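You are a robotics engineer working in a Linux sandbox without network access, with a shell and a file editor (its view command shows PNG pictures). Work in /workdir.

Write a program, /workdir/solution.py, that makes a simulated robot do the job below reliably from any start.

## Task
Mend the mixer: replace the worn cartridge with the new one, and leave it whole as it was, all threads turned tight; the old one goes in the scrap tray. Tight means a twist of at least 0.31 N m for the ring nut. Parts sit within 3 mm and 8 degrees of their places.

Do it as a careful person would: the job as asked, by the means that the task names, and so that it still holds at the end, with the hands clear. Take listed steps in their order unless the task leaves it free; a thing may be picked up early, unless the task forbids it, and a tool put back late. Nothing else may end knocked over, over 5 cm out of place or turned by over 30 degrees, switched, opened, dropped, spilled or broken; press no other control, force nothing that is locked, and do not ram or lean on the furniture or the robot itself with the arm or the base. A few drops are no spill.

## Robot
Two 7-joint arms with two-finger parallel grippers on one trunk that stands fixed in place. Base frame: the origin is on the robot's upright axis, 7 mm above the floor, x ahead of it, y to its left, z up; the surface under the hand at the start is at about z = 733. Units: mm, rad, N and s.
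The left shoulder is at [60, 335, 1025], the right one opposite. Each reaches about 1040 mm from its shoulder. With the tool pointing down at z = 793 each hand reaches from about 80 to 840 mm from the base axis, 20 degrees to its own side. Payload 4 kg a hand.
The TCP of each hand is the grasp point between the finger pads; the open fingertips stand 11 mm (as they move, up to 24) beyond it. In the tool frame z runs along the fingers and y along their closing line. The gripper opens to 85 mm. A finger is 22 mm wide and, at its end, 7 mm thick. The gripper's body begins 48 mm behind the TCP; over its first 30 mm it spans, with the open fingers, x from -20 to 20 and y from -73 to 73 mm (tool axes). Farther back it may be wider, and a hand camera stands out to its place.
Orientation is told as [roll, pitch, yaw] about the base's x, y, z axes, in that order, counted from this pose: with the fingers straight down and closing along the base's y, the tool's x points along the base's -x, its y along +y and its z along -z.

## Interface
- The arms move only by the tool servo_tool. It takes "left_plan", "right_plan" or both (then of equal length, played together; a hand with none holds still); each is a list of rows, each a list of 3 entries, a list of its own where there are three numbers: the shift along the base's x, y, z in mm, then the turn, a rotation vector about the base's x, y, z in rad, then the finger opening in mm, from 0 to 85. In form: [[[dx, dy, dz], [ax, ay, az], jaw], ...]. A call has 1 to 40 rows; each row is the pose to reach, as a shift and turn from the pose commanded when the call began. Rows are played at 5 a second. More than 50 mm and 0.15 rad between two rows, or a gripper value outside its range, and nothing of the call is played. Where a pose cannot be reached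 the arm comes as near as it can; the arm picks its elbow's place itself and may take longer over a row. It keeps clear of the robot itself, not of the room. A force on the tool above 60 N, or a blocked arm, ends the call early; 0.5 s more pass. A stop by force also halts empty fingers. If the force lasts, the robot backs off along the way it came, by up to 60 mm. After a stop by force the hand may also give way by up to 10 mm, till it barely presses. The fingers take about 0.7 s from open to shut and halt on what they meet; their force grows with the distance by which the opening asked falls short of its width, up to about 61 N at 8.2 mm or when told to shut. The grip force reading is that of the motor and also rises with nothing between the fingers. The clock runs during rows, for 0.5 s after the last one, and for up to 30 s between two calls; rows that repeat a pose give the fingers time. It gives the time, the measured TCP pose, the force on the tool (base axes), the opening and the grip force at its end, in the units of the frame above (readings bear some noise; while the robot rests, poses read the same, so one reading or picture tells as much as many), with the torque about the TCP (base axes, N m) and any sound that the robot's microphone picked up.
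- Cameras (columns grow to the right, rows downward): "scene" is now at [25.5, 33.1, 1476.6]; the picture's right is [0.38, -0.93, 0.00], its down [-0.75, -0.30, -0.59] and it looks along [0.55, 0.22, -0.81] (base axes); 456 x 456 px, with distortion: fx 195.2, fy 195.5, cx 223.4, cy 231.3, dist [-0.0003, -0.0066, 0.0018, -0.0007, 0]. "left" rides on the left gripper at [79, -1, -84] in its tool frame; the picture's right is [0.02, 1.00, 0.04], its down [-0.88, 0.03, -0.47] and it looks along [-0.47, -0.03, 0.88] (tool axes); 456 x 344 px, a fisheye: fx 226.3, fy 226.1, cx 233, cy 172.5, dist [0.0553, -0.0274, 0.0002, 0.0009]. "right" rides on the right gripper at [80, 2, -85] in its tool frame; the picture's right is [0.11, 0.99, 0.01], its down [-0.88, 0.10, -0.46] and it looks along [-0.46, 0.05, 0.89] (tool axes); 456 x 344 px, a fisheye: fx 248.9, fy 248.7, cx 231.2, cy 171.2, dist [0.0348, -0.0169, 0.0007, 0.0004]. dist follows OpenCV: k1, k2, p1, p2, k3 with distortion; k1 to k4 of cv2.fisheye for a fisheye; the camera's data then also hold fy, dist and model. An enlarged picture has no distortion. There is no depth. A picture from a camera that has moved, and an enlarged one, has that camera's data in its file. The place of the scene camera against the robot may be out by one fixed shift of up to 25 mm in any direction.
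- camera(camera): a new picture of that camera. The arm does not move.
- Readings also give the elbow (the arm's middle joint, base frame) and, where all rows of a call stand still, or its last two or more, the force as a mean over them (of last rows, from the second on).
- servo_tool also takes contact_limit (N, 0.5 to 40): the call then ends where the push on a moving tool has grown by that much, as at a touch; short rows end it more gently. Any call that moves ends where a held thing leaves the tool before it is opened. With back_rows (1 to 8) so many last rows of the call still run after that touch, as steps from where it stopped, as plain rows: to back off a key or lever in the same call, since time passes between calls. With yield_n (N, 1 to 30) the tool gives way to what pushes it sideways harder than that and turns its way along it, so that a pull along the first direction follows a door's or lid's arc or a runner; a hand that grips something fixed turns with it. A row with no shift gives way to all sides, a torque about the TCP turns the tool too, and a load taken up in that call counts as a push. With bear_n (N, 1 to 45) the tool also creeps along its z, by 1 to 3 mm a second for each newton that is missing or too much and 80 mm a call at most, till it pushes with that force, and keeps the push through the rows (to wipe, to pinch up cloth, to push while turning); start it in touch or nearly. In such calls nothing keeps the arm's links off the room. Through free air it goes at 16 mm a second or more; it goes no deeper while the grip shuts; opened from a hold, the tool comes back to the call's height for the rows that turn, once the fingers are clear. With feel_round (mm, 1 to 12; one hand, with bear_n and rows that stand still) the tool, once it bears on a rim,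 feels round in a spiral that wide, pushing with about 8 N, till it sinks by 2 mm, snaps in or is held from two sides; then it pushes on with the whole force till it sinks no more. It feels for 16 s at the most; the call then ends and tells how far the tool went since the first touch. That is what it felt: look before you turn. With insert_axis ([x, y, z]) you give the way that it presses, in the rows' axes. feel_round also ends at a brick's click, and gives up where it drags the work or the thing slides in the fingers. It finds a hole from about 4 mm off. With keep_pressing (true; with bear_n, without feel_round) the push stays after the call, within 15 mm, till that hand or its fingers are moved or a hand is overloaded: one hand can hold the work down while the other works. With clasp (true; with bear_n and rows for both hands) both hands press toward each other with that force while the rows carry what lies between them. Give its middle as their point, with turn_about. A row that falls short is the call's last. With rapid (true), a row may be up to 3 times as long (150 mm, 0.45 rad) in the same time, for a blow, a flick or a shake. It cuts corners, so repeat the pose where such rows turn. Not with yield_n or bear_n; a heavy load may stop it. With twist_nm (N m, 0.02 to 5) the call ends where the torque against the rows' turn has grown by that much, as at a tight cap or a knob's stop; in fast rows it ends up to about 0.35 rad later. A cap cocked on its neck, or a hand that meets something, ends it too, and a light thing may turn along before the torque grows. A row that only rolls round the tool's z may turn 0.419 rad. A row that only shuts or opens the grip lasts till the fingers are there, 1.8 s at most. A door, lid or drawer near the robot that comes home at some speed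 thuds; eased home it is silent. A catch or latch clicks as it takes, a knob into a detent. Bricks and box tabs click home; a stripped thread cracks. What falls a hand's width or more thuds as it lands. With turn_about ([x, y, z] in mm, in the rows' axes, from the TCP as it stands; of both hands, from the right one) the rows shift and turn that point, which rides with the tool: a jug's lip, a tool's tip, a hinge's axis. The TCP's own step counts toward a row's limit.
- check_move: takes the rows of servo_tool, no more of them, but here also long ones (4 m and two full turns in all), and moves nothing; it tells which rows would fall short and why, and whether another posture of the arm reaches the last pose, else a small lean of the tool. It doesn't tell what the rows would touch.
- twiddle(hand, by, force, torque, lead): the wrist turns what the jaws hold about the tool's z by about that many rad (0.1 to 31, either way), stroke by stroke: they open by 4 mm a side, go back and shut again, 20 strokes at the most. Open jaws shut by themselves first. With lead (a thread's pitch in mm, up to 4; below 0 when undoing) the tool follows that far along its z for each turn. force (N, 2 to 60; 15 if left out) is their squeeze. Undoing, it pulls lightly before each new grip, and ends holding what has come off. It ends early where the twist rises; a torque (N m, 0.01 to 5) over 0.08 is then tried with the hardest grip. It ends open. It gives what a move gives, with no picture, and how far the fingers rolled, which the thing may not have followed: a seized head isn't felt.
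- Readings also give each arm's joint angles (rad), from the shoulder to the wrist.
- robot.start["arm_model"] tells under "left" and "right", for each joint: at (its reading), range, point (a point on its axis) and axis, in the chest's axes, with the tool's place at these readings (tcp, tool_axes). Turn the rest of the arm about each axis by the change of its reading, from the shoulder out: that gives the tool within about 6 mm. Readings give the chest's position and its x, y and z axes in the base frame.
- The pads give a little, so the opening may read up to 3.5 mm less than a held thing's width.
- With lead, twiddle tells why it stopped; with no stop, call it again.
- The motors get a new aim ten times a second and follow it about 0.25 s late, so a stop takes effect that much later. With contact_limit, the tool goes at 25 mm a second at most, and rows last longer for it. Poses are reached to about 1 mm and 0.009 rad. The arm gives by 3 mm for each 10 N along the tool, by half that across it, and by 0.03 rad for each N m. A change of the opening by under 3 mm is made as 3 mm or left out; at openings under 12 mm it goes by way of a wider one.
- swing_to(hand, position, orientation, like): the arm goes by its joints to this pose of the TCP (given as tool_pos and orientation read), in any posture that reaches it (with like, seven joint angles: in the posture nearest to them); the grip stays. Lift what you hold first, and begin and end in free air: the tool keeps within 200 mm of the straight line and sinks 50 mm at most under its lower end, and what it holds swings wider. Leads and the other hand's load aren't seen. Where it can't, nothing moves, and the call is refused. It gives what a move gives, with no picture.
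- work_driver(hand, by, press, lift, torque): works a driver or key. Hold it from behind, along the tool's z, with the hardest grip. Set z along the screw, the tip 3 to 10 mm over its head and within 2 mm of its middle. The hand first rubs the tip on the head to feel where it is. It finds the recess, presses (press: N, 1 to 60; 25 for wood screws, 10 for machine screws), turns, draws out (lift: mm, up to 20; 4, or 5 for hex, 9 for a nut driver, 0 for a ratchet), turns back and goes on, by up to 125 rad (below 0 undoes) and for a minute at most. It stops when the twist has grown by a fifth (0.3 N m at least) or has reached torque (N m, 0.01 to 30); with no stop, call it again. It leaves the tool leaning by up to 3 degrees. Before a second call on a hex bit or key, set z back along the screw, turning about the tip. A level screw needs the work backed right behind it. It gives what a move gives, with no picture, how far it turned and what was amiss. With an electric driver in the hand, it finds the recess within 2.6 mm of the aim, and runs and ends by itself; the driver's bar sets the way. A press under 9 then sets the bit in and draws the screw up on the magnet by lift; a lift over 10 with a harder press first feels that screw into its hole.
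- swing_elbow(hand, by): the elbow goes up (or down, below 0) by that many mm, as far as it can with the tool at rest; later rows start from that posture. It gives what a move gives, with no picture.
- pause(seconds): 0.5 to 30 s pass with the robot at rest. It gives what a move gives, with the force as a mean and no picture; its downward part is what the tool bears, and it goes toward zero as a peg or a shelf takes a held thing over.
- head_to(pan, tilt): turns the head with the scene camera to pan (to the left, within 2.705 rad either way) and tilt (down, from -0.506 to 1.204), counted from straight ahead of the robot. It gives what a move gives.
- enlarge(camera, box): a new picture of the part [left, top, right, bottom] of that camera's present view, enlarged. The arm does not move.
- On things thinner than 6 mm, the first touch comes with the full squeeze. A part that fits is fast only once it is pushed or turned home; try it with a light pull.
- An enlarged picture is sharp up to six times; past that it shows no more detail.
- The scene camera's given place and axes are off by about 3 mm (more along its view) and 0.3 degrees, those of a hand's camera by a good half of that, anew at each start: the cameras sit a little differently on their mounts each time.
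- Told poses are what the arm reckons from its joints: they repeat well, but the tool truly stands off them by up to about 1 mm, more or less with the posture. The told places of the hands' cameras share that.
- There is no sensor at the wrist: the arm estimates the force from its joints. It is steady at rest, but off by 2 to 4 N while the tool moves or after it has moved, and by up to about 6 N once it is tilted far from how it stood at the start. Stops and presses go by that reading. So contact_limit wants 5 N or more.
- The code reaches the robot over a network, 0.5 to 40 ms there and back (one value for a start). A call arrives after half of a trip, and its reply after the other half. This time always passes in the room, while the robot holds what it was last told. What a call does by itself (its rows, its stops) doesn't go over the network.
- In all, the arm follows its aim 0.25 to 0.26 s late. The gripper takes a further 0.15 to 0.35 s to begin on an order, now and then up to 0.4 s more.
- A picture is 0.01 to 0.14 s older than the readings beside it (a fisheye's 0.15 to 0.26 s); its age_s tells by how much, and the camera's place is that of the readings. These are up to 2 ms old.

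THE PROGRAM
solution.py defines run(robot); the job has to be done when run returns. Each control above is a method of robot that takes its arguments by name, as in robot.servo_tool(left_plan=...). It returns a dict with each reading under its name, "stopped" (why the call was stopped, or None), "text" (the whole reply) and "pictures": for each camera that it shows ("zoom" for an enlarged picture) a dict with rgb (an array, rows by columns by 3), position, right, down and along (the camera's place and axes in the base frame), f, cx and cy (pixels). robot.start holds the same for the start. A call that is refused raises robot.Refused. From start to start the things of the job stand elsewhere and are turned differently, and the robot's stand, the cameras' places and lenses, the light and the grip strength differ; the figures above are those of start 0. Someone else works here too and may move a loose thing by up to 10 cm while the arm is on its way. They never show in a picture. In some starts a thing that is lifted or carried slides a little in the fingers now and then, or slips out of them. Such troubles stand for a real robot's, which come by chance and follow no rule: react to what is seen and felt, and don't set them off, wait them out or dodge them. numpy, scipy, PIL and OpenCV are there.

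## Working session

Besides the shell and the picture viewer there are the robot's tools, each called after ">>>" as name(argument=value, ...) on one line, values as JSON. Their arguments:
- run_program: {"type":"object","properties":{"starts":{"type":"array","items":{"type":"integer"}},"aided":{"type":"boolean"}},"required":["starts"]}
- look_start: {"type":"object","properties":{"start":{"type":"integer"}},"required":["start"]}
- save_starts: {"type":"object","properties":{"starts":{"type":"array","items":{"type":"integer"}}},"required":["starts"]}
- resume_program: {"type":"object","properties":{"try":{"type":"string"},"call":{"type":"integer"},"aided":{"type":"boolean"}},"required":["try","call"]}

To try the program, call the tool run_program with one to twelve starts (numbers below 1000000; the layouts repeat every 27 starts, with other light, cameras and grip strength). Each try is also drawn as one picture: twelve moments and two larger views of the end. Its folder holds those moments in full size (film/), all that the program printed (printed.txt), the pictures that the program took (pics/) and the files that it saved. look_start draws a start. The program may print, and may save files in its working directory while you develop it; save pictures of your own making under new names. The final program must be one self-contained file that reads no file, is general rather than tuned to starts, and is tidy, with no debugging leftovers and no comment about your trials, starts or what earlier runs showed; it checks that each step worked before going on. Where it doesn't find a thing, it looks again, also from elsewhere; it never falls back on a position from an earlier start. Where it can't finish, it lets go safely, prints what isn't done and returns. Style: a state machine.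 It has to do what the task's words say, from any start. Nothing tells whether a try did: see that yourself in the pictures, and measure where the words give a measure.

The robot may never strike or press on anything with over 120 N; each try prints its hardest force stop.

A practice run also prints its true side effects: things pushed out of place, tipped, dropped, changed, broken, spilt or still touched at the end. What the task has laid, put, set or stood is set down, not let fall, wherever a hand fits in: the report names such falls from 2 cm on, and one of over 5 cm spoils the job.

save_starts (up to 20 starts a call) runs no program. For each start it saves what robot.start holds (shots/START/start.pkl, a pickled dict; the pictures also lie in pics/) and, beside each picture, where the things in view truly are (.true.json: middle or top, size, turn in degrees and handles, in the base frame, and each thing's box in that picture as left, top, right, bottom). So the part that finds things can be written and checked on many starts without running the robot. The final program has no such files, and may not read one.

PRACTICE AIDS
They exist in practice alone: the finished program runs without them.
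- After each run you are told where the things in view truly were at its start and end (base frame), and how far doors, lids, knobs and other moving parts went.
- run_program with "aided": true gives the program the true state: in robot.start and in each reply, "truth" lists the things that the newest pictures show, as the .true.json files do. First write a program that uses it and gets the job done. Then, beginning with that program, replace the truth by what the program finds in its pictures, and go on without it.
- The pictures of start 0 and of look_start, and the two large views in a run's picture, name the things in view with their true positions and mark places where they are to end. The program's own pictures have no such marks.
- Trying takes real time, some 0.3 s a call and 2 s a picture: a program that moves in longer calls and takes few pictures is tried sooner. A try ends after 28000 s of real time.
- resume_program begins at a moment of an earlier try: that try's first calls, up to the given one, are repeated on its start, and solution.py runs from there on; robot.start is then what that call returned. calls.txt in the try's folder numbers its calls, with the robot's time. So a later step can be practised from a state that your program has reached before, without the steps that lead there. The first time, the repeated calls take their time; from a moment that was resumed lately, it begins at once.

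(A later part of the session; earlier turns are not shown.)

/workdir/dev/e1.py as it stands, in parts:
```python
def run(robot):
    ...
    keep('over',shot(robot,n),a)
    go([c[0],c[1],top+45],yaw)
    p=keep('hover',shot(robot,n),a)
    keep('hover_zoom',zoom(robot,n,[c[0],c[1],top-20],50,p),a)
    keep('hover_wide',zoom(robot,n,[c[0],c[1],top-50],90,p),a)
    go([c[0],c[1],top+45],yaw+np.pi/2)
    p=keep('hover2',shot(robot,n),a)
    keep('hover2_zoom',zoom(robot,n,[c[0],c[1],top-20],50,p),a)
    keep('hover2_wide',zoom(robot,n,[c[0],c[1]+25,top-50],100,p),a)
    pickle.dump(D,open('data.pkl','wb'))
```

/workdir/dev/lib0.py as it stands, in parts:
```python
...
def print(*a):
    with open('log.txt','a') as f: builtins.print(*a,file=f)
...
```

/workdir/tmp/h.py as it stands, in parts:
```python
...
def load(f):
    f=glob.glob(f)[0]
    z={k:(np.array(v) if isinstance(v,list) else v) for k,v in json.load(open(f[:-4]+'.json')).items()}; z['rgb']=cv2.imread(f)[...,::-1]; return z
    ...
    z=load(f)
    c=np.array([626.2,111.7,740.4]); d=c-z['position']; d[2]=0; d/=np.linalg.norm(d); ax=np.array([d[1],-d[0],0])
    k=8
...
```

View /workdir/tmp/a.png

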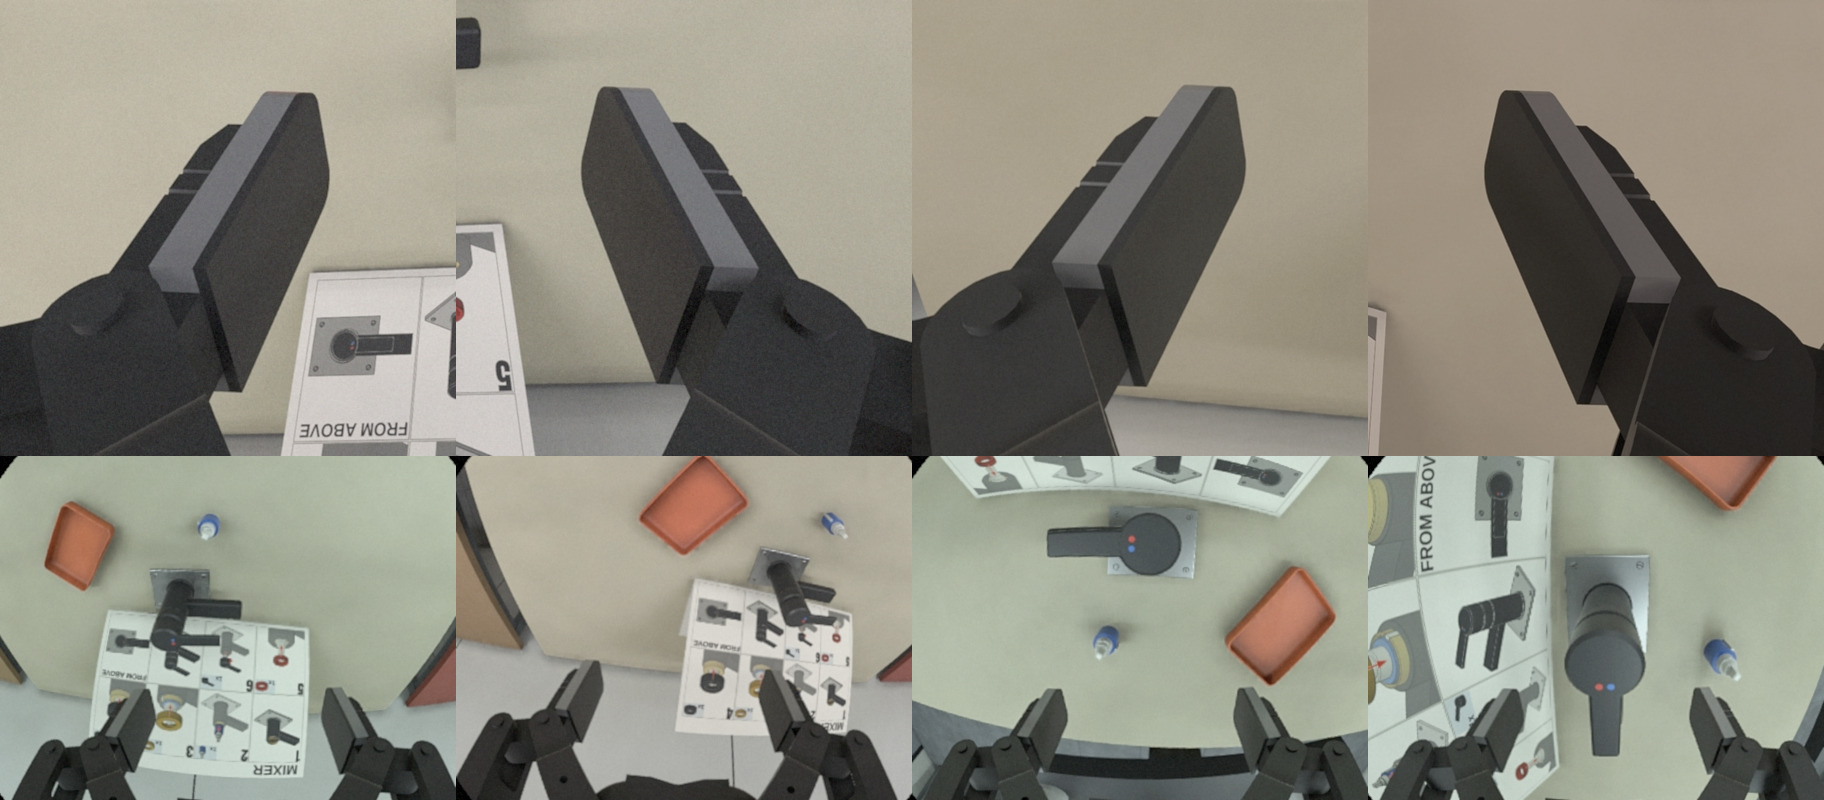

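```bash
cd /workdir && mkdir -p dev/src && cat > dev/src/a_base.py <<'EOF'
"""Replace the worn cartridge of a mixer tap.

A state machine takes off the lever, stop ring, dome and ring nut, puts the worn cartridge
in the scrap tray, fits the new one and builds the mixer up again. Things are located by
fitting their shapes to the edges in the hand cameras' pictures, and every step is checked
by sight or by feel. Units are mm, rad, N and N m; a pose is a 4 x 4 matrix.
"""
import itertools
import math
from functools import cached_property

import cv2
import numpy as np
from scipy import ndimage
from scipy.spatial.transform import Rotation

UP = np.array([0.0, 0.0, 1.0])


class Setback(Exception):
    """A step did not work; it is worth looking again and retrying."""


class Slipped(Setback):
    """The held part has left the fingers."""


class Stuck(Exception):
    """The job cannot be finished."""


# ---------------------------------------------------------------- poses

def frame(axes=np.eye(3), origin=(0, 0, 0)):
    pose = np.eye(4)
    pose[:3, :3], pose[:3, 3] = axes, origin
    return pose


def shift(x=0.0, y=0.0, z=0.0):
    return frame(origin=(x, y, z))


def turn(x=0.0, y=0.0, z=0.0):
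    return frame(Rotation.from_rotvec([x, y, z]).as_matrix())


def inv(pose):
    return np.linalg.inv(pose)


def apply(pose, points):
    return np.asarray(points, float) @ pose[:3, :3].T + pose[:3, 3]


def norm(vectors):
    return np.linalg.norm(vectors, axis=-1)


def unit(vectors):
    return vectors / (norm(vectors)[..., None] + 1e-12)


def wrap(angle):
    return (angle + math.pi) % math.tau - math.pi


def turn_between(a, b):
    """Rotation vector, in base axes, that takes pose a's axes to pose b's."""
    return Rotation.from_matrix(b[:3, :3] @ a[:3, :3].T).as_rotvec()


def heading(pose):
    return math.atan2(pose[1, 0], pose[0, 0])


def tilt(pose):
    return math.acos(np.clip(pose[2, 2], -1, 1))


def tool_pose(position, yaw=0.0, lean=0.0):
    """Fingers down; at yaw 0 the camera is on the robot's side, and lean points them away."""
    return shift(*position) @ turn(z=yaw) @ turn(y=math.pi - lean)


def grid(*axes):
    return np.stack(np.meshgrid(*axes, indexing="ij"), -1).reshape(-1, len(axes))


def around(reach, step):
    return np.arange(-round(reach / step), round(reach / step) + 1) * step


def circle(radius, z, count):
    angle = (np.arange(count) + 0.5) * math.tau / count
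    return np.stack([radius * np.cos(angle), radius * np.sin(angle), np.full(count, z)], -1)


EOF
cat > dev/src/b_view.py <<'EOF'
# ---------------------------------------------------------------- pictures

class View:
    """A picture with its camera's place and lens."""

    BINS = 12

    def __init__(self, picture, correction=np.eye(4), screens=()):
        self.rgb = np.asarray(picture["rgb"], np.float32)
        self.size = np.array(self.rgb.shape[1::-1])
        axes = np.column_stack([picture[key] for key in ("right", "down", "along")])
        self.pose = frame(axes, picture["position"]) @ correction
        self.focal = np.array([picture["f"], picture.get("fy", picture["f"])])
        self.centre = np.array([picture["cx"], picture["cy"]])
        self.dist, self.fisheye = picture.get("dist"), picture.get("model") == "fisheye"
        self.screens = list(screens)        # bodies that ride with the camera and hide things

    @property
    def eye(self):
        return self.pose[:3, 3]

    def project(self, points, pose=None):
        x, y, z = np.moveaxis(apply(inv(self.pose if pose is None else pose), points), -1, 0)
        k = self.dist
        if self.fisheye:
            r = np.hypot(x, y) + 1e-9
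            t = np.minimum(np.arctan2(r, z), 1.4)
            gain = t * (1 + k[0] * t**2 + k[1] * t**4 + k[2] * t**6 + k[3] * t**8) / r
            u, v = x * gain, y * gain
        else:
            u, v = x / np.maximum(z, 1), y / np.maximum(z, 1)
            if k is not None:
                r2 = np.minimum(u * u + v * v, 4)
                gain = 1 + k[0] * r2 + k[1] * r2**2 + k[4] * r2**3 + 2 * k[2] * v + 2 * k[3] * u
                u, v = u * gain + k[3] * r2, v * gain + k[2] * r2
        return np.stack([u, v], -1) * self.focal + self.centre

    def shows(self, pixels, border=3):
        return np.all((pixels >= border) & (pixels < self.size - 1 - border), -1)

    def lookup(self, pixels):
        """Row and column indices of the nearest pixels."""
        index = np.clip(np.rint(pixels), 0, self.size - 1).astype(int)
        return index[..., 1], index[..., 0]

    def pixels_per_mm(self, point):
        return self.focal[0] / norm(point - self.eye)

    @cached_property
    def smooth(self):
        return cv2.GaussianBlur(self.rgb, (0, 0), 1.0)

    def colour_at(self, points):
        return self.smooth[self.lookup(self.project(points))]

    @cached_property
    def edges(self):
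        """Sub-pixel place and weight of the edge pixels, and per direction the nearest one."""
        red, green, blue = np.moveaxis(self.rgb, -1, 0)
        planes = [cv2.GaussianBlur((red + green + blue) / 3, (0, 0), 1.3),
                  cv2.GaussianBlur((red - green) / 2.5, (0, 0), 1.8),
                  cv2.GaussianBlur((red + green - 2 * blue) / 4.5, (0, 0), 1.8)]
        gx = np.array([cv2.Sobel(plane, -1, 1, 0, scale=1 / 8) for plane in planes])
        gy = np.array([cv2.Sobel(plane, -1, 0, 1, scale=1 / 8) for plane in planes])
        xx, yy, xy = (gx * gx).sum(0), (gy * gy).sum(0), (gx * gy).sum(0)
        strength, angle = np.sqrt(xx + yy), 0.5 * np.arctan2(2 * xy, xx - yy)
        normal = np.dstack([np.cos(angle), np.sin(angle)])
        pixels = np.dstack(np.meshgrid(*map(np.arange, self.size))).astype(np.float32)
        ahead, behind = (cv2.remap(strength, pixels + side * normal, None, cv2.INTER_LINEAR)
                         for side in (1, -1))
        floor = max(2.6 * np.median(strength), 0.6)
        ridge = (strength > floor) & (strength >= ahead) & (strength > behind)
        _, label, stats, _ = cv2.connectedComponentsWithStats(ridge.astype(np.uint8))
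        ridge &= stats[label, cv2.CC_STAT_AREA] >= 8
        offset = 0.5 * (ahead - behind) / np.maximum(2 * strength - ahead - behind, 1e-6)
        place = pixels + normal * np.clip(offset, -0.5, 0.5)[..., None]
        nearest = []
        for k in range(self.BINS):
            alike = ridge & (np.abs(np.sin(angle - k * math.pi / self.BINS)) < 0.33)
            alike[0, 0] = True
            _, rank = cv2.distanceTransformWithLabels(
                (~alike).astype(np.uint8), cv2.DIST_L2, 5, labelType=cv2.DIST_LABEL_PIXEL)
            nearest.append(np.flatnonzero(alike).astype(np.int32)[rank - 1])
        weight = np.clip(strength / (4 * floor), 0.4, 1)
        return place.reshape(-1, 2), weight.ravel(), np.array(nearest)

    def match(self, pixels, normals):
        """The way from each pixel to the nearest edge with that normal, and the edge's weight."""
        place, weight, nearest = self.edges
        angle = np.arctan2(normals[..., 1], normals[..., 0])
        direction = np.rint(angle * self.BINS / math.pi).astype(int) % self.BINS
        index = nearest[(direction, *self.lookup(pixels))]
        return place[index] - pixels, weight[index] * self.shows(pixels)


EOF
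cat > dev/src/c_solid.py <<'EOF'
# ---------------------------------------------------------------- shapes

class Lathe:
    """A solid of revolution about z, given by its closed (radius, height) section."""

    CELL, PAD = 0.125, 2.0

    def __init__(self, *section):
        self.section = np.array(section, float)

    @cached_property
    def field(self):
        low = self.section.min(0) - self.PAD
        cells = np.ceil((self.section.max(0) + self.PAD - low) / self.CELL).astype(int)
        corners = self.section - [self.PAD, 0] * (self.section[:, :1] == 0)
        inside = np.zeros(cells[::-1], np.uint8)
        cv2.fillPoly(inside, [np.rint((corners - low) / self.CELL).astype(np.int32)], 1)
        signed = ndimage.distance_transform_edt(1 - inside) - ndimage.distance_transform_edt(inside)
        return low, signed.T * self.CELL

    def distance(self, points):
        low, signed = self.field
        r = (np.hypot(points[..., 0], points[..., 1]) - low[0]) / self.CELL
        z = (points[..., 2] - low[1]) / self.CELL
        i, j = np.clip(r, 0, signed.shape[0] - 1), np.clip(z, 0, signed.shape[1] - 1)
        beyond = np.hypot(r - i, z - j) * self.CELL
        return signed[(i + 0.5).astype(int), (j + 0.5).astype(int)] + beyond

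    def edges(self, eye):
        """Points and tangents of the rims, and of the side lines as they appear from the eye."""
        for r, z in self.section[self.section[:, 0] > 0]:
            points = circle(r, z, int(12 + 2 * r))
            yield points, np.cross(UP, points) / r
        for (r0, z0), (r1, z1) in zip(self.section, self.section[1:]):
            if z1 - z0 > 3 and np.hypot(*eye[:2]) > r0 + 1:
                half = math.acos(r0 / np.hypot(*eye[:2]))
                for angle in math.atan2(eye[1], eye[0]) + np.array([-half, half]):
                    out = np.array([math.cos(angle), math.sin(angle), 0])
                    yield line(r0 * out + z0 * UP, r1 * out + z1 * UP)


class Prism:
    """A convex outline (anticlockwise) drawn out from low to high along one axis."""

    def __init__(self, outline, low, high, axis=2, sharp=True):
        self.outline, self.low, self.high = np.array(outline, float), low, high
        self.axes = np.roll(np.eye(3), 2 - axis, 0)
        self.sharp = sharp

    def distance(self, points):
        u, v, w = np.moveaxis(points @ self.axes.T, -1, 0)
        result = np.maximum(self.low - w, w - self.high)
        for a, b in zip(self.outline, np.roll(self.outline, -1, 0)):
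            along = unit(b - a)
            result = np.maximum(result, (u - a[0]) * along[1] - (v - a[1]) * along[0])
        return result

    def edges(self, eye):
        for a, b in zip(self.outline, np.roll(self.outline, -1, 0)):
            for w in (self.low, self.high):
                yield line(np.append(a, w) @ self.axes, np.append(b, w) @ self.axes)
            if self.sharp:
                yield line(np.append(a, self.low) @ self.axes, np.append(a, self.high) @ self.axes)


class Spot:
    """A round mark on a level face."""

    def __init__(self, x, y, z, radius):
        self.centre, self.radius = np.array([x, y, z]), radius

    def distance(self, points):
        return norm(points - self.centre)

    def edges(self, eye):
        rim = circle(1, 0, 20)
        yield self.centre + self.radius * rim, np.cross(UP, rim)


def line(a, b):
    count = int(1.6 * math.sqrt(norm(b - a)))
    points = a + np.outer((np.arange(count) + 0.5) / max(count, 1), b - a)
    return points, np.tile(unit(b - a), (count, 1))


def box(x, y, z):
    return Prism([(x[0], y[0]), (x[1], y[0]), (x[1], y[1]), (x[0], y[1])], *z)


class Body:
    """A shape (a list of the pieces above) at a pose and a size."""

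    def __init__(self, shape, pose, size=1.0):
        self.shape, self.pose, self.size = shape, pose, size

    def distance(self, points):
        local = apply(inv(self.pose), points) / self.size
        return np.min([piece.distance(local) for piece in self.shape], 0) * self.size

    def edges(self, eye):
        eye = apply(inv(self.pose), eye) / self.size
        points, tangents = zip(*(edge for piece in self.shape for edge in piece.edges(eye)))
        return (apply(self.pose, np.concatenate(points) * self.size),
                np.concatenate(tangents) @ self.pose[:3, :3].T)


def in_sight(points, eye, bodies):
    """Which points can be seen from the eye, by marching along their rays."""
    rays, length = unit(eye - points), norm(eye - points)
    gone, seen = np.full(len(points), 0.7), np.ones(len(points), bool)
    live = np.arange(len(points))
    while len(live) and bodies:
        at = points[live] + rays[live] * gone[live, None]
        free = np.min([body.distance(at) for body in bodies], 0)
        seen[live] = free > -0.2
        gone[live] += np.maximum(free, 0.7 + 0.04 * gone[live])
        live = live[seen[live] & (gone[live] < length[live])]
    return seen


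# ---------------------------------------------------------------- fitting shapes to pictures

class Outline:
    """The edges that some bodies show in some views, as one rigid thing with its own frame."""

    def __init__(self, views, bodies, pose, others=()):
        self.pose, self.samples = pose, []
        for view in views:
            points, tangents = map(np.concatenate, zip(*(b.edges(view.eye) for b in bodies)))
            keep = view.shows(view.project(points))
            keep[keep] = in_sight(points[keep], view.eye, [*bodies, *others, *view.screens])
            points, tangents = points[keep], tangents[keep]
            along = view.project(points + 0.1 * tangents) - view.project(points)
            scale = view.pixels_per_mm(points)
            keep = norm(along) > 0.025 * scale
            if keep.any():
                self.samples.append((view, apply(inv(pose), points[keep]),
                                     unit(along[keep] @ [[0, -1], [1, 0]]), np.median(scale)))
        self.count = sum(len(sample[1]) for sample in self.samples)

    def support(self, tolerance=0.5, moves=np.eye(4)[None]):
        """For each move in the own frame, the share of the outline that lies on picture edges."""
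        total = np.zeros(len(moves))
        poses = self.pose @ moves
        for view, points, normals, scale in self.samples:
            moved = points @ poses[:, :3, :3].transpose(0, 2, 1) + poses[:, None, :3, 3]
            pixels = view.project(moved)
            way, weight = view.match(pixels, np.broadcast_to(normals, pixels.shape))
            near = 1 - (norm(way) / max(tolerance * scale, 1.8))**2
            total += (np.sqrt(weight) * np.maximum(near, 0)).sum(1)
        return total / max(self.count, 30)

    def settle(self, spread, tolerances, prior):
        """Least-squares step (shift, turn, growth) onto the edges, drawn gently to the prior."""
        step = np.zeros(7)
        for tolerance in tolerances:
            matrix, vector = np.eye(7), (prior - step) / np.maximum(spread, 1e-9) * (spread > 0)
            for view, points, normals, scale in self.samples:
                local = apply(step_pose(step), points * (1 + step[6]))
                pixels = view.project(apply(self.pose, local))
                way, weight = view.match(pixels, normals)
                near = 1 - (norm(way) / max(tolerance * scale, 2.0))**2
                weight = weight * np.maximum(near, 0)**2 / max(tolerance * scale, 2.0)**2
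                motions = ([np.broadcast_to(axis, local.shape) for axis in np.eye(3)]
                           + [np.cross(axis, local - step[:3]) for axis in np.eye(3)]
                           + [local - step[:3]])
                nudged = view.project(apply(self.pose, local + 1e-3 * np.array(motions)))
                slope = ((nudged - pixels) * normals).sum(-1) * 1e3 * spread[:, None]
                matrix += (slope * weight) @ slope.T
                vector += (slope * weight) @ (way * normals).sum(-1)
            step += np.linalg.solve(matrix, vector) * spread
        return step


def step_pose(step):
    return shift(*step[:3]) @ turn(*step[3:6])


def moves(x=(0,), y=(0,), z=(0,), pitch=(0,), yaw=(0,)):
    """Every combination of these shifts and turns, as poses."""
    values = grid(x, y, z, pitch, yaw)
    poses = np.tile(np.eye(4), (len(values), 1, 1))
    poses[:, :3, :3] = Rotation.from_euler("yz", values[:, 3:]).as_matrix()
    poses[:, :3, 3] = values[:, :3]
    return poses


class Fit:
    """Fits build(pose, size), a list of bodies, to the edges in the views.

    The search starts from the best of the given moves. The spread tells how far each of the
    shifts and turns in the pose's own frame, and the size, may be off; 0 fixes it.
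    """

    def __init__(self, views, build, pose, size, spread, search=None, catch=2.0, others=()):
        spread = np.append(spread, np.zeros(7 - len(spread)))
        outline = Outline(views, build(pose, size), pose, others)
        if search is not None:
            scores = np.concatenate([outline.support(catch, batch) for batch
                                     in np.array_split(search, len(search) // 400 + 1)])
            pose = pose @ search[np.argmax(scores)]
            outline = Outline(views, build(pose, size), pose, others)
        gone = np.zeros(7)
        for tolerances in (np.geomspace(catch, 0.8, 8), np.geomspace(0.8, 0.4, 5)):
            step = outline.settle(spread, tolerances, -gone)
            pose, size, gone = pose @ step_pose(step), size * (1 + step[6]), gone + step
            outline = Outline(views, build(pose, size), pose, others)
        self.pose, self.size = pose, size
        self.support, self.count = outline.support()[0], outline.count


EOF
cat > dev/off.py <<'EOF'
"""offline helpers"""
import glob, json, pickle, sys, time
def load_src(*names):
    g={}
    for f in sorted(glob.glob('/workdir/dev/src/*.py')):
        if not names or f.split('/')[-1][0] in names[0]:
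            exec(compile(open(f).read(),f,'exec'),g)
    return g
import numpy as np, cv2
np.set_printoptions(precision=2,suppress=True,linewidth=160)
def pic(f):
    f=glob.glob(f)[0]
    z={k:(np.array(v) if isinstance(v,list) else v) for k,v in json.load(open(f[:-4]+'.json')).items()}; z['rgb']=cv2.imread(f)[...,::-1]; return z
def draw(G, view, bodies, others=(), edges=False, k=1, text=''):
    im=(255*(view.rgb[...,::-1]/255)**0.65).astype(np.uint8).copy()
    if edges:
        place,w,near=view.edges
        for p in place[np.unique(near)]: im[int(round(min(p[1],im.shape[0]-1))),int(round(min(p[0],im.shape[1]-1)))]=(255,255,0)
    im=cv2.resize(im,None,fx=k,fy=k,interpolation=cv2.INTER_CUBIC)
    if bodies:
      for v,P,n,sc in G['Outline']([view],bodies,np.eye(4),others).samples:
        uv=v.project(P); way,w=v.match(uv,n)
        for p,d in zip(uv,np.linalg.norm(way,axis=1)):
            cv2.circle(im,tuple(np.rint(((p+.5)*k-.5)*8).astype(int)),9,(0,255,0) if d<max(1.5,0.35*sc) else (0,0,255),-1,cv2.LINE_AA,3)
    if text: cv2.putText(im,text,(3,14),0,0.45,(0,0,0),3); cv2.putText(im,text,(3,14),0,0.45,(0,255,255),1)
    return im
def sheet(ims,cols,f='/workdir/tmp/a.png',k=1):
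    h=max(i.shape[0] for i in ims); w=max(i.shape[1] for i in ims)
    M=np.zeros((-(-len(ims)//cols)*h,cols*w,3),np.uint8)
    for j,i in enumerate(ims): M[(j//cols)*h:(j//cols)*h+i.shape[0],(j%cols)*w:(j%cols)*w+i.shape[1]]=i
    cv2.imwrite(f,cv2.resize(M,None,fx=k,fy=k,interpolation=cv2.INTER_AREA) if k!=1 else M)
def refine(G, cases, make, p, sig, rounds=(1.2,0.9,0.7,0.5,0.4,0.4), show=True):
    """cases: dicts(views, key, pose, size, spread, others); make(p,key)->build. Joint fit of shape numbers p and the poses."""
    from scipy.spatial import cKDTree
    names=[k for k in p if sig.get(k,1)>0]; p0=dict(p); S=np.array([sig.get(k,1) for k in names])
    for c in cases: c.setdefault('gone',np.zeros(7))
    for tol in rounds:
        N=len(names)+7*len(cases); H=np.eye(N); b=np.zeros(N); b[:len(names)]=np.array([p0[k]-p[k] for k in names])/S
        for i,c in enumerate(cases):
            sp=np.append(c['spread'],np.zeros(7-len(c['spread']))); o=len(names)+7*i
            b[o:o+7]=-c['gone']/np.maximum(sp,1e-9)
            B=make(p,c['key'])(c['pose'],c['size'])
            Bs=[make({**p,k:p[k]+0.01},c['key'])(c['pose'],c['size']) for k in names]
            for v,P,n,sc in G['Outline'](c['views'],B,c['pose'],c.get('others',())).samples:
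                W=G['apply'](c['pose'],P); uv=v.project(W); way,w=v.match(uv,n); t=max(tol*sc,2)
                w=w*np.maximum(1-(np.linalg.norm(way,axis=1)/t)**2,0)**2/t**2*4
                J=np.zeros((N,len(P)))
                for j,Bk in enumerate(Bs):
                    Q=np.concatenate([x.edges(v.eye)[0] for x in Bk]); d,ix=cKDTree(Q).query(W)
                    J[j]=((v.project(Q[ix])-uv)*n).sum(1)/0.01*S[j]*(d<0.05)
                for j in range(7):
                    st=np.zeros(7); st[j]=1e-4
                    J[o+j]=((v.project(G['apply'](c['pose']@G['step_pose'](st),P*(1+st[6])))-uv)*n).sum(1)*1e4*sp[j]
                H+=(J*w)@J.T; b+=(J*w)@(way*n).sum(1)
        x=np.linalg.solve(H,b)
        for j,k in enumerate(names): p[k]+=x[j]*S[j]
        for i,c in enumerate(cases):
            st=x[len(names)+7*i:][:7]*np.append(c['spread'],np.zeros(7-len(c['spread'])))
            c['pose']=c['pose']@G['step_pose'](st); c['size']*=1+st[6]; c['gone']=c['gone']+st
    sd=np.sqrt(np.diag(np.linalg.inv(H)))[:len(names)]*S
    if show: print({k:(round(float(p[k]),2),round(float(s),2)) for k,s in zip(names,sd)})
    return p
EOF
cat > tmp/f.py <<'EOF'
import sys; sys.path.insert(0,'dev')
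from off import *
G=load_src('abc'); globals().update(G)
def pads(p):
    sh=[]
    r=p['r']; w=11.0
    arc=[(p['tip']-r+r*math.sin(a),-w+r-r*math.cos(a)) for a in np.linspace(0,math.pi/2,5)]
    out=[(p['heel'],-w)]+arc+[(z,-x) for z,x in arc[::-1]]+[(p['heel'],w)]
    for s in (-1,1):
        for a,b in ((0,p['t1']),(p['t1'],p['t2'])):
            lo,hi=sorted([s*(p['half']+a),s*(p['half']+b)])
            sh.append(Prism(out,lo,hi,axis=1,sharp=False))
    return sh
p=dict(tip=11.,heel=-26.5,r=5.,half=42.6,t1=1.6,t2=7.4)
make=lambda p,key:(lambda pose,size:[Body(pads(p),pose@key)])
cases=[];ims=[]
for f in sorted(glob.glob('runs/014*/data.pkl')):
    D=pickle.load(open(f,'rb'))
    for n in ('left','right'):
        ps=[D[f'finger_{n}_{s}'] for s in (-1,1)]; V=[View(q) for q in ps]; tool=frame(ps[0]['R'],ps[0]['tcp'])
        F=frame(tool[:3,:3],V[0].eye); key=inv(F)@tool
        t=time.time(); fit=Fit(V,make(p,key),F,1,[3,3,3,.003,.003,.003],moves(around(6,1),around(5,1),around(7,1)),1.5)
        c=dict(views=V,key=key,pose=fit.pose,size=1,spread=[2,2,2,.003,.003,.003],F=F,name=f[9:16]+n)
        d=inv(F)@fit.pose; c['gone']=np.r_[d[:3,3],turn_between(np.eye(4),d),0]; cases.append(c)
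print(time.time()-t)
refine(G,cases,make,p,{},rounds=(0.8,0.5,0.4,0.3,0.3))
for c in cases:
    print(c['name'],c['gone'][:3],c['gone'][3:6]*1000,Outline(c['views'],make(p,c['key'])(c['pose'],1),c['pose']).support())
print(np.mean([c['gone'] for c in cases],0))
sheet([draw(G,v,make(p,c['key'])(c['pose'],1),edges=i) for i,c in enumerate(cases[:2]) for v in c['views']],4)
EOF
python3 tmp/f.py
```

```text
0.2657160758972168
{'tip': (11.57, 0.4), 'heel': (-25.97, 0.4), 'r': (4.81, 0.05), 'half': (42.78, 0.04), 't1': (1.57, 0.01), 't2': (7.09, 0.03)}
start0/left [-1.76 -0.41  2.7 ] [ 1.95  1.98 -2.39] [0.7]
start0/right [-0.22  0.87 -2.07] [ 2.9   2.57 -0.58] [0.79]
start1/left [ 1.42 -1.32 -3.22] [ 1.8   0.35 -1.63] [0.78]
start1/right [0.25 2.87 0.21] [ 0.4   0.06 -1.45] [0.77]
start12left [-0.77  1.01  2.47] [ 0.56 -0.3   1.36] [0.71]
start12right [ 0.17  0.12 -2.02] [2.77 2.33 2.16] [0.74]
start3/left [-1.87  1.12 -0.73] [-2.48 -1.09 -0.45] [0.68]
start3/right [-0.61  0.63  0.55] [-0.09  1.59 -1.39] [0.75]
start5/left [-0.98  1.12  2.13] [-0.21 -1.67  3.34] [0.72]
start5/right [0.4  0.26 1.13] [ 0.53 -0.93  0.14] [0.68]
start6/left [-0.02 -1.63  0.25] [0.86 0.51 1.15] [0.71]
start6/right [-0.35  1.12  0.24] [ 0.76 -0.4  -1.56] [0.71]
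start7/left [ 0.45 -0.97  1.79] [-1.55  0.35  2.92] [0.75]
start7/right [1.11 0.55 1.6 ] [-0.4   0.97 -0.12] [0.74]
start8/left [ 0.02 -2.07 -1.56] [ 0.12 -0.25 -1.24] [0.77]
start8/right [1.13 0.12 0.94] [1.7  0.9  0.02] [0.65]
start9/left [-1.98  1.23  0.57] [ 3.22 -1.37 -2.02] [0.77]
start9/right [-1.13  1.36 -0.59] [-0.47 -2.13  0.28] [0.76]
[-0.26  0.33  0.24  0.    0.   -0.    0.  ]
```

View /workdir/tmp/a.png

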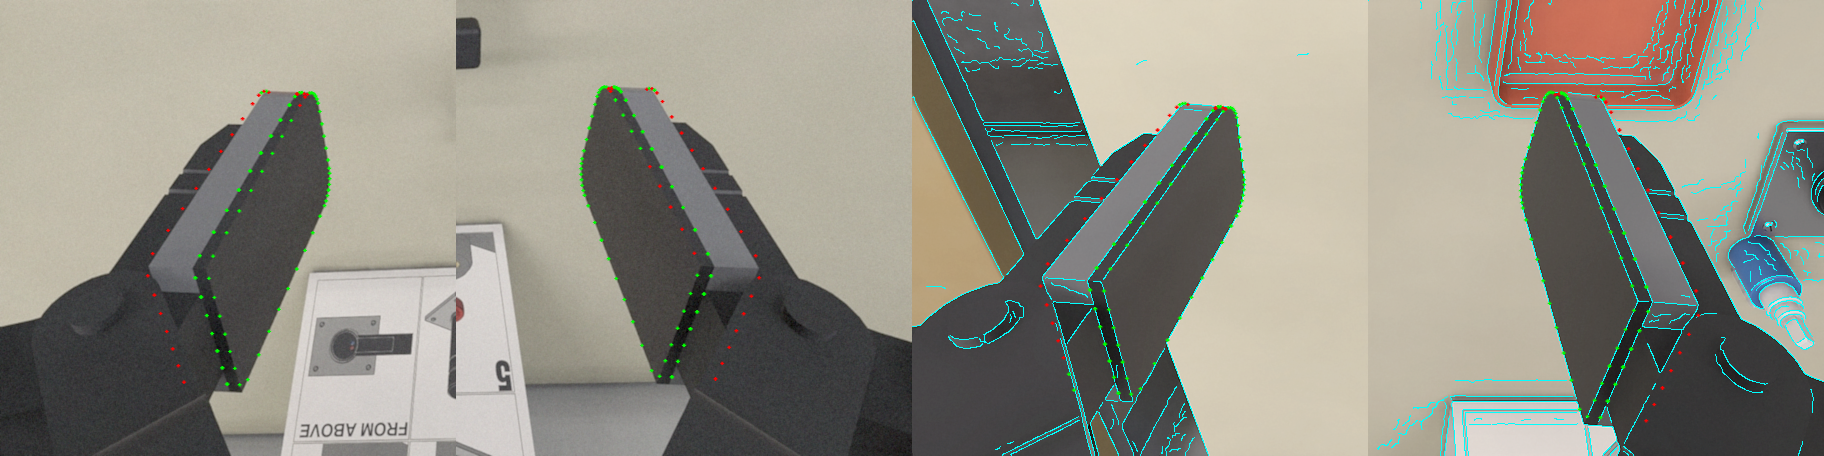

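```bash
cd /workdir && sed -i 's/count = int(1.6 \* math.sqrt(norm(b - a)))/count = max(int(1.8 * math.sqrt(norm(b - a)) - 1), 0)/' dev/src/c_solid.py && python3 - <<'EOF'
s=open('tmp/f.py').read()
s=s.replace("t2=7.4)","t2=6.5,toe=0.)").replace("[Body(pads(p),pose@key)]","[Body(pads(p)[2*i:2*i+2],pose@key@shift(y=s*42.6)@turn(x=s*p['toe']/57.3)@shift(y=-s*42.6)) for i,s in enumerate((-1,1))]")
s=s.replace("    print(c['name'],c['gone'][:3]","    if 'start9' in c['name']: print(c['name'],c['gone'][:3]").replace("refine(G,cases,make,p,{}","refine(G,cases,make,p,{'tip':0.3}")
s+="""
out={}
for c in cases:
    cam=c['views'][0].pose; M=c['pose']@inv(c['F']); out[c['name']]=inv(cam)@inv(M)@cam
pickle.dump(out,open('tmp/corr.pkl','wb'))
"""
open('tmp/f.py','w').write(s)
EOF
python3 tmp/f.py; cat > tmp/g.py <<'EOF'
import sys; sys.path.insert(0,'dev')
from off import *
G=load_src('abc'); globals().update(G)
C=pickle.load(open('tmp/corr.pkl','rb'))
D=pickle.load(open('runs/014_start9/data.pkl','rb'))
M=shift(626.2,111.7,740.4)@turn(z=math.radians(-92))
ims=[]
def rect(v,o,a,b,ra,rb,k=3):
    u,w=np.meshgrid(np.arange(*ra,1/k),np.arange(rb[1],rb[0],-1/k))
    P=apply(M,np.array(o)+u[...,None]*np.array(a)+w[...,None]*np.array(b))
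    im=cv2.remap(v.rgb[...,::-1].copy(),v.project(P).astype(np.float32),None,cv2.INTER_CUBIC); im=(255*(np.clip(im,0,255)/255)**0.6).astype(np.uint8); q=im.copy()
    for x in range(ra[0],ra[1],10): cv2.line(q,((x-ra[0])*k,0),((x-ra[0])*k,999),(0,255,0)); x%20 or cv2.putText(im,str(x),((x-ra[0])*k,im.shape[0]-3),0,0.35,(0,0,255))
    for y in range(rb[0],rb[1],10): cv2.line(q,(0,(rb[1]-y)*k),(999,(rb[1]-y)*k),(0,255,0)); cv2.putText(im,str(y),(0,(rb[1]-y)*k),0,0.35,(0,0,255))
    ims.append(cv2.addWeighted(im,.8,q,.2,0))
c=C['start9/left']
rect(View(D['hover2_wide'],c),(0,0,5),(1,0,0),(0,1,0),(-130,60),(-60,60))
rect(View(D['hover2_wide'],c),(0,0,147),(1,0,0),(0,1,0),(-130,60),(-60,60))
rect(View(D['hover2_wide'],c),(0,0,80),(1,0,0),(0,1,0),(-130,60),(-60,60))
M=shift(649,429,733)@turn(z=math.radians(-84))
rect(View(pic('runs/002*/pics/003_zoom.png'),C['start0/left']),(0,-14,0),(1,0,0),(0,0,1),(-130,60),(0,160))
rect(View(pic('runs/002*/pics/005_zoom.png'),C['start0/right']),(0,-14,0),(1,0,0),(0,0,1),(-130,60),(0,160))
M=shift(626.2,111.7,740.4)@turn(z=math.radians(-92))
rect(View(pic('runs/004*/pics/007_right.png'),C['start9/right']),(0,-14,0),(1,0,0),(0,0,1),(-130,60),(0,160))
sheet(ims,3,k=0.85)
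EOF
python3 tmp/g.py
```

```text
0.2542707920074463
{'tip': (11.22, 0.25), 'heel': (-26.32, 0.25), 'r': (4.77, 0.06), 'half': (42.77, 0.04), 't1': (1.57, 0.01), 't2': (6.62, 0.02), 'toe': (-0.01, 0.03)}
start9/left [-1.96  1.26  0.9 ] [ 3.12 -1.33 -1.66] [0.91]
start9/right [-1.07  1.38 -0.21] [-0.41 -2.78  0.39] [0.89]
[-0.23  0.33  0.59  0.   -0.   -0.    0.  ]
```

View /workdir/tmp/a.png

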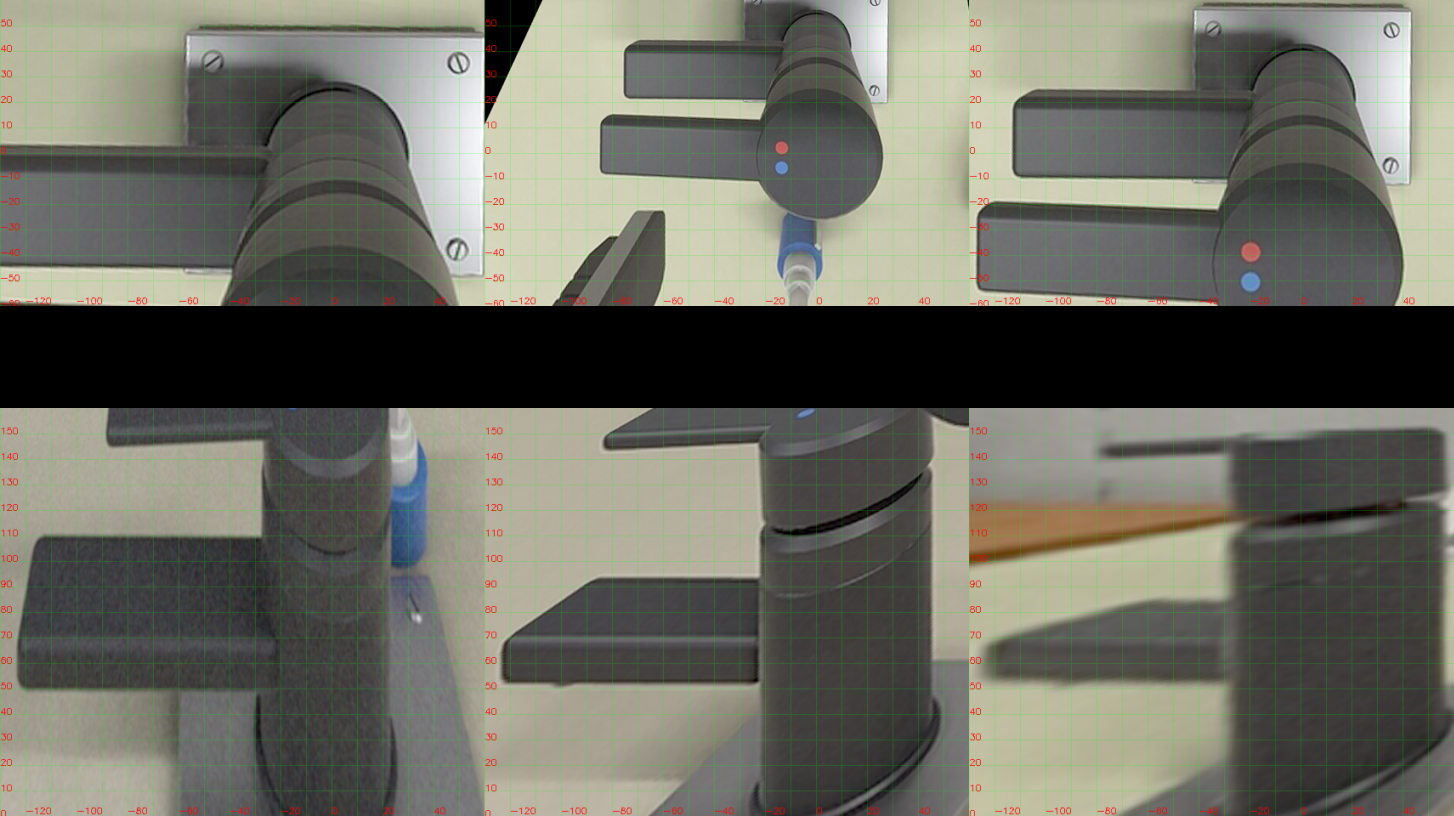

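```bash
cd /workdir && ls -la . dev dev/src tmp
```

```text
.:
total 48
drwxr-xr-x  8 agent agent 4096 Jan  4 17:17 .
drwxr-xr-x 22 root  root  4096 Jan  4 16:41 ..
drwxr-xr-x  3 agent agent 4096 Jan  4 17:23 dev
-rw-r--r--  1 agent agent  688 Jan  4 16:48 mont.py
drwxr-xr-x  2 agent agent 4096 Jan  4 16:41 pics
drwxr-xr-x 22 agent agent 4096 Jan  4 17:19 runs
drwxr-xr-x 20 agent agent 4096 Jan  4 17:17 shots
-rw-r--r--  1 agent agent 5677 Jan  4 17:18 solution.py
drwxr-xr-x  3 agent agent 4096 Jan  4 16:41 start0
drwxr-xr-x  2 agent agent 4096 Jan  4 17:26 tmp

dev:
total 24
drwxr-xr-x 3 agent agent 4096 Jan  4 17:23 .
drwxr-xr-x 8 agent agent 4096 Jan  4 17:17 ..
-rw-r--r-- 1 agent agent 1753 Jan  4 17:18 e1.py
-rw-r--r-- 1 agent agent 3924 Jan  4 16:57 lib0.py
-rw-r--r-- 1 agent agent 3825 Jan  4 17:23 off.py
drwxr-xr-x 2 agent agent 4096 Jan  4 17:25 src

dev/src:
total 32
drwxr-xr-x 2 agent agent 4096 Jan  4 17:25 .
drwxr-xr-x 3 agent agent 4096 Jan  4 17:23 ..
-rw-r--r-- 1 agent agent 2458 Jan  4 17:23 a_base.py
-rw-r--r-- 1 agent agent 4713 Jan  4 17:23 b_view.py
-rw-r--r-- 1 agent agent 9666 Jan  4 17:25 c_solid.py

tmp:
total 5172
drwxr-xr-x 2 agent agent    4096 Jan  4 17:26 .
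drwxr-xr-x 8 agent agent    4096 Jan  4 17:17 ..
-rw-r--r-- 1 agent agent 1282976 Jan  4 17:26 a.png
-rw-r--r-- 1 agent agent 3985325 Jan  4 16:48 b.png
-rw-r--r-- 1 agent agent    3263 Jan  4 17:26 corr.pkl
-rw-r--r-- 1 agent agent    1911 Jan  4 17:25 f.py
-rw-r--r-- 1 agent agent    1638 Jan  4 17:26 g.py
-rw-r--r-- 1 agent agent    1417 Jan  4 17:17 h.py
```

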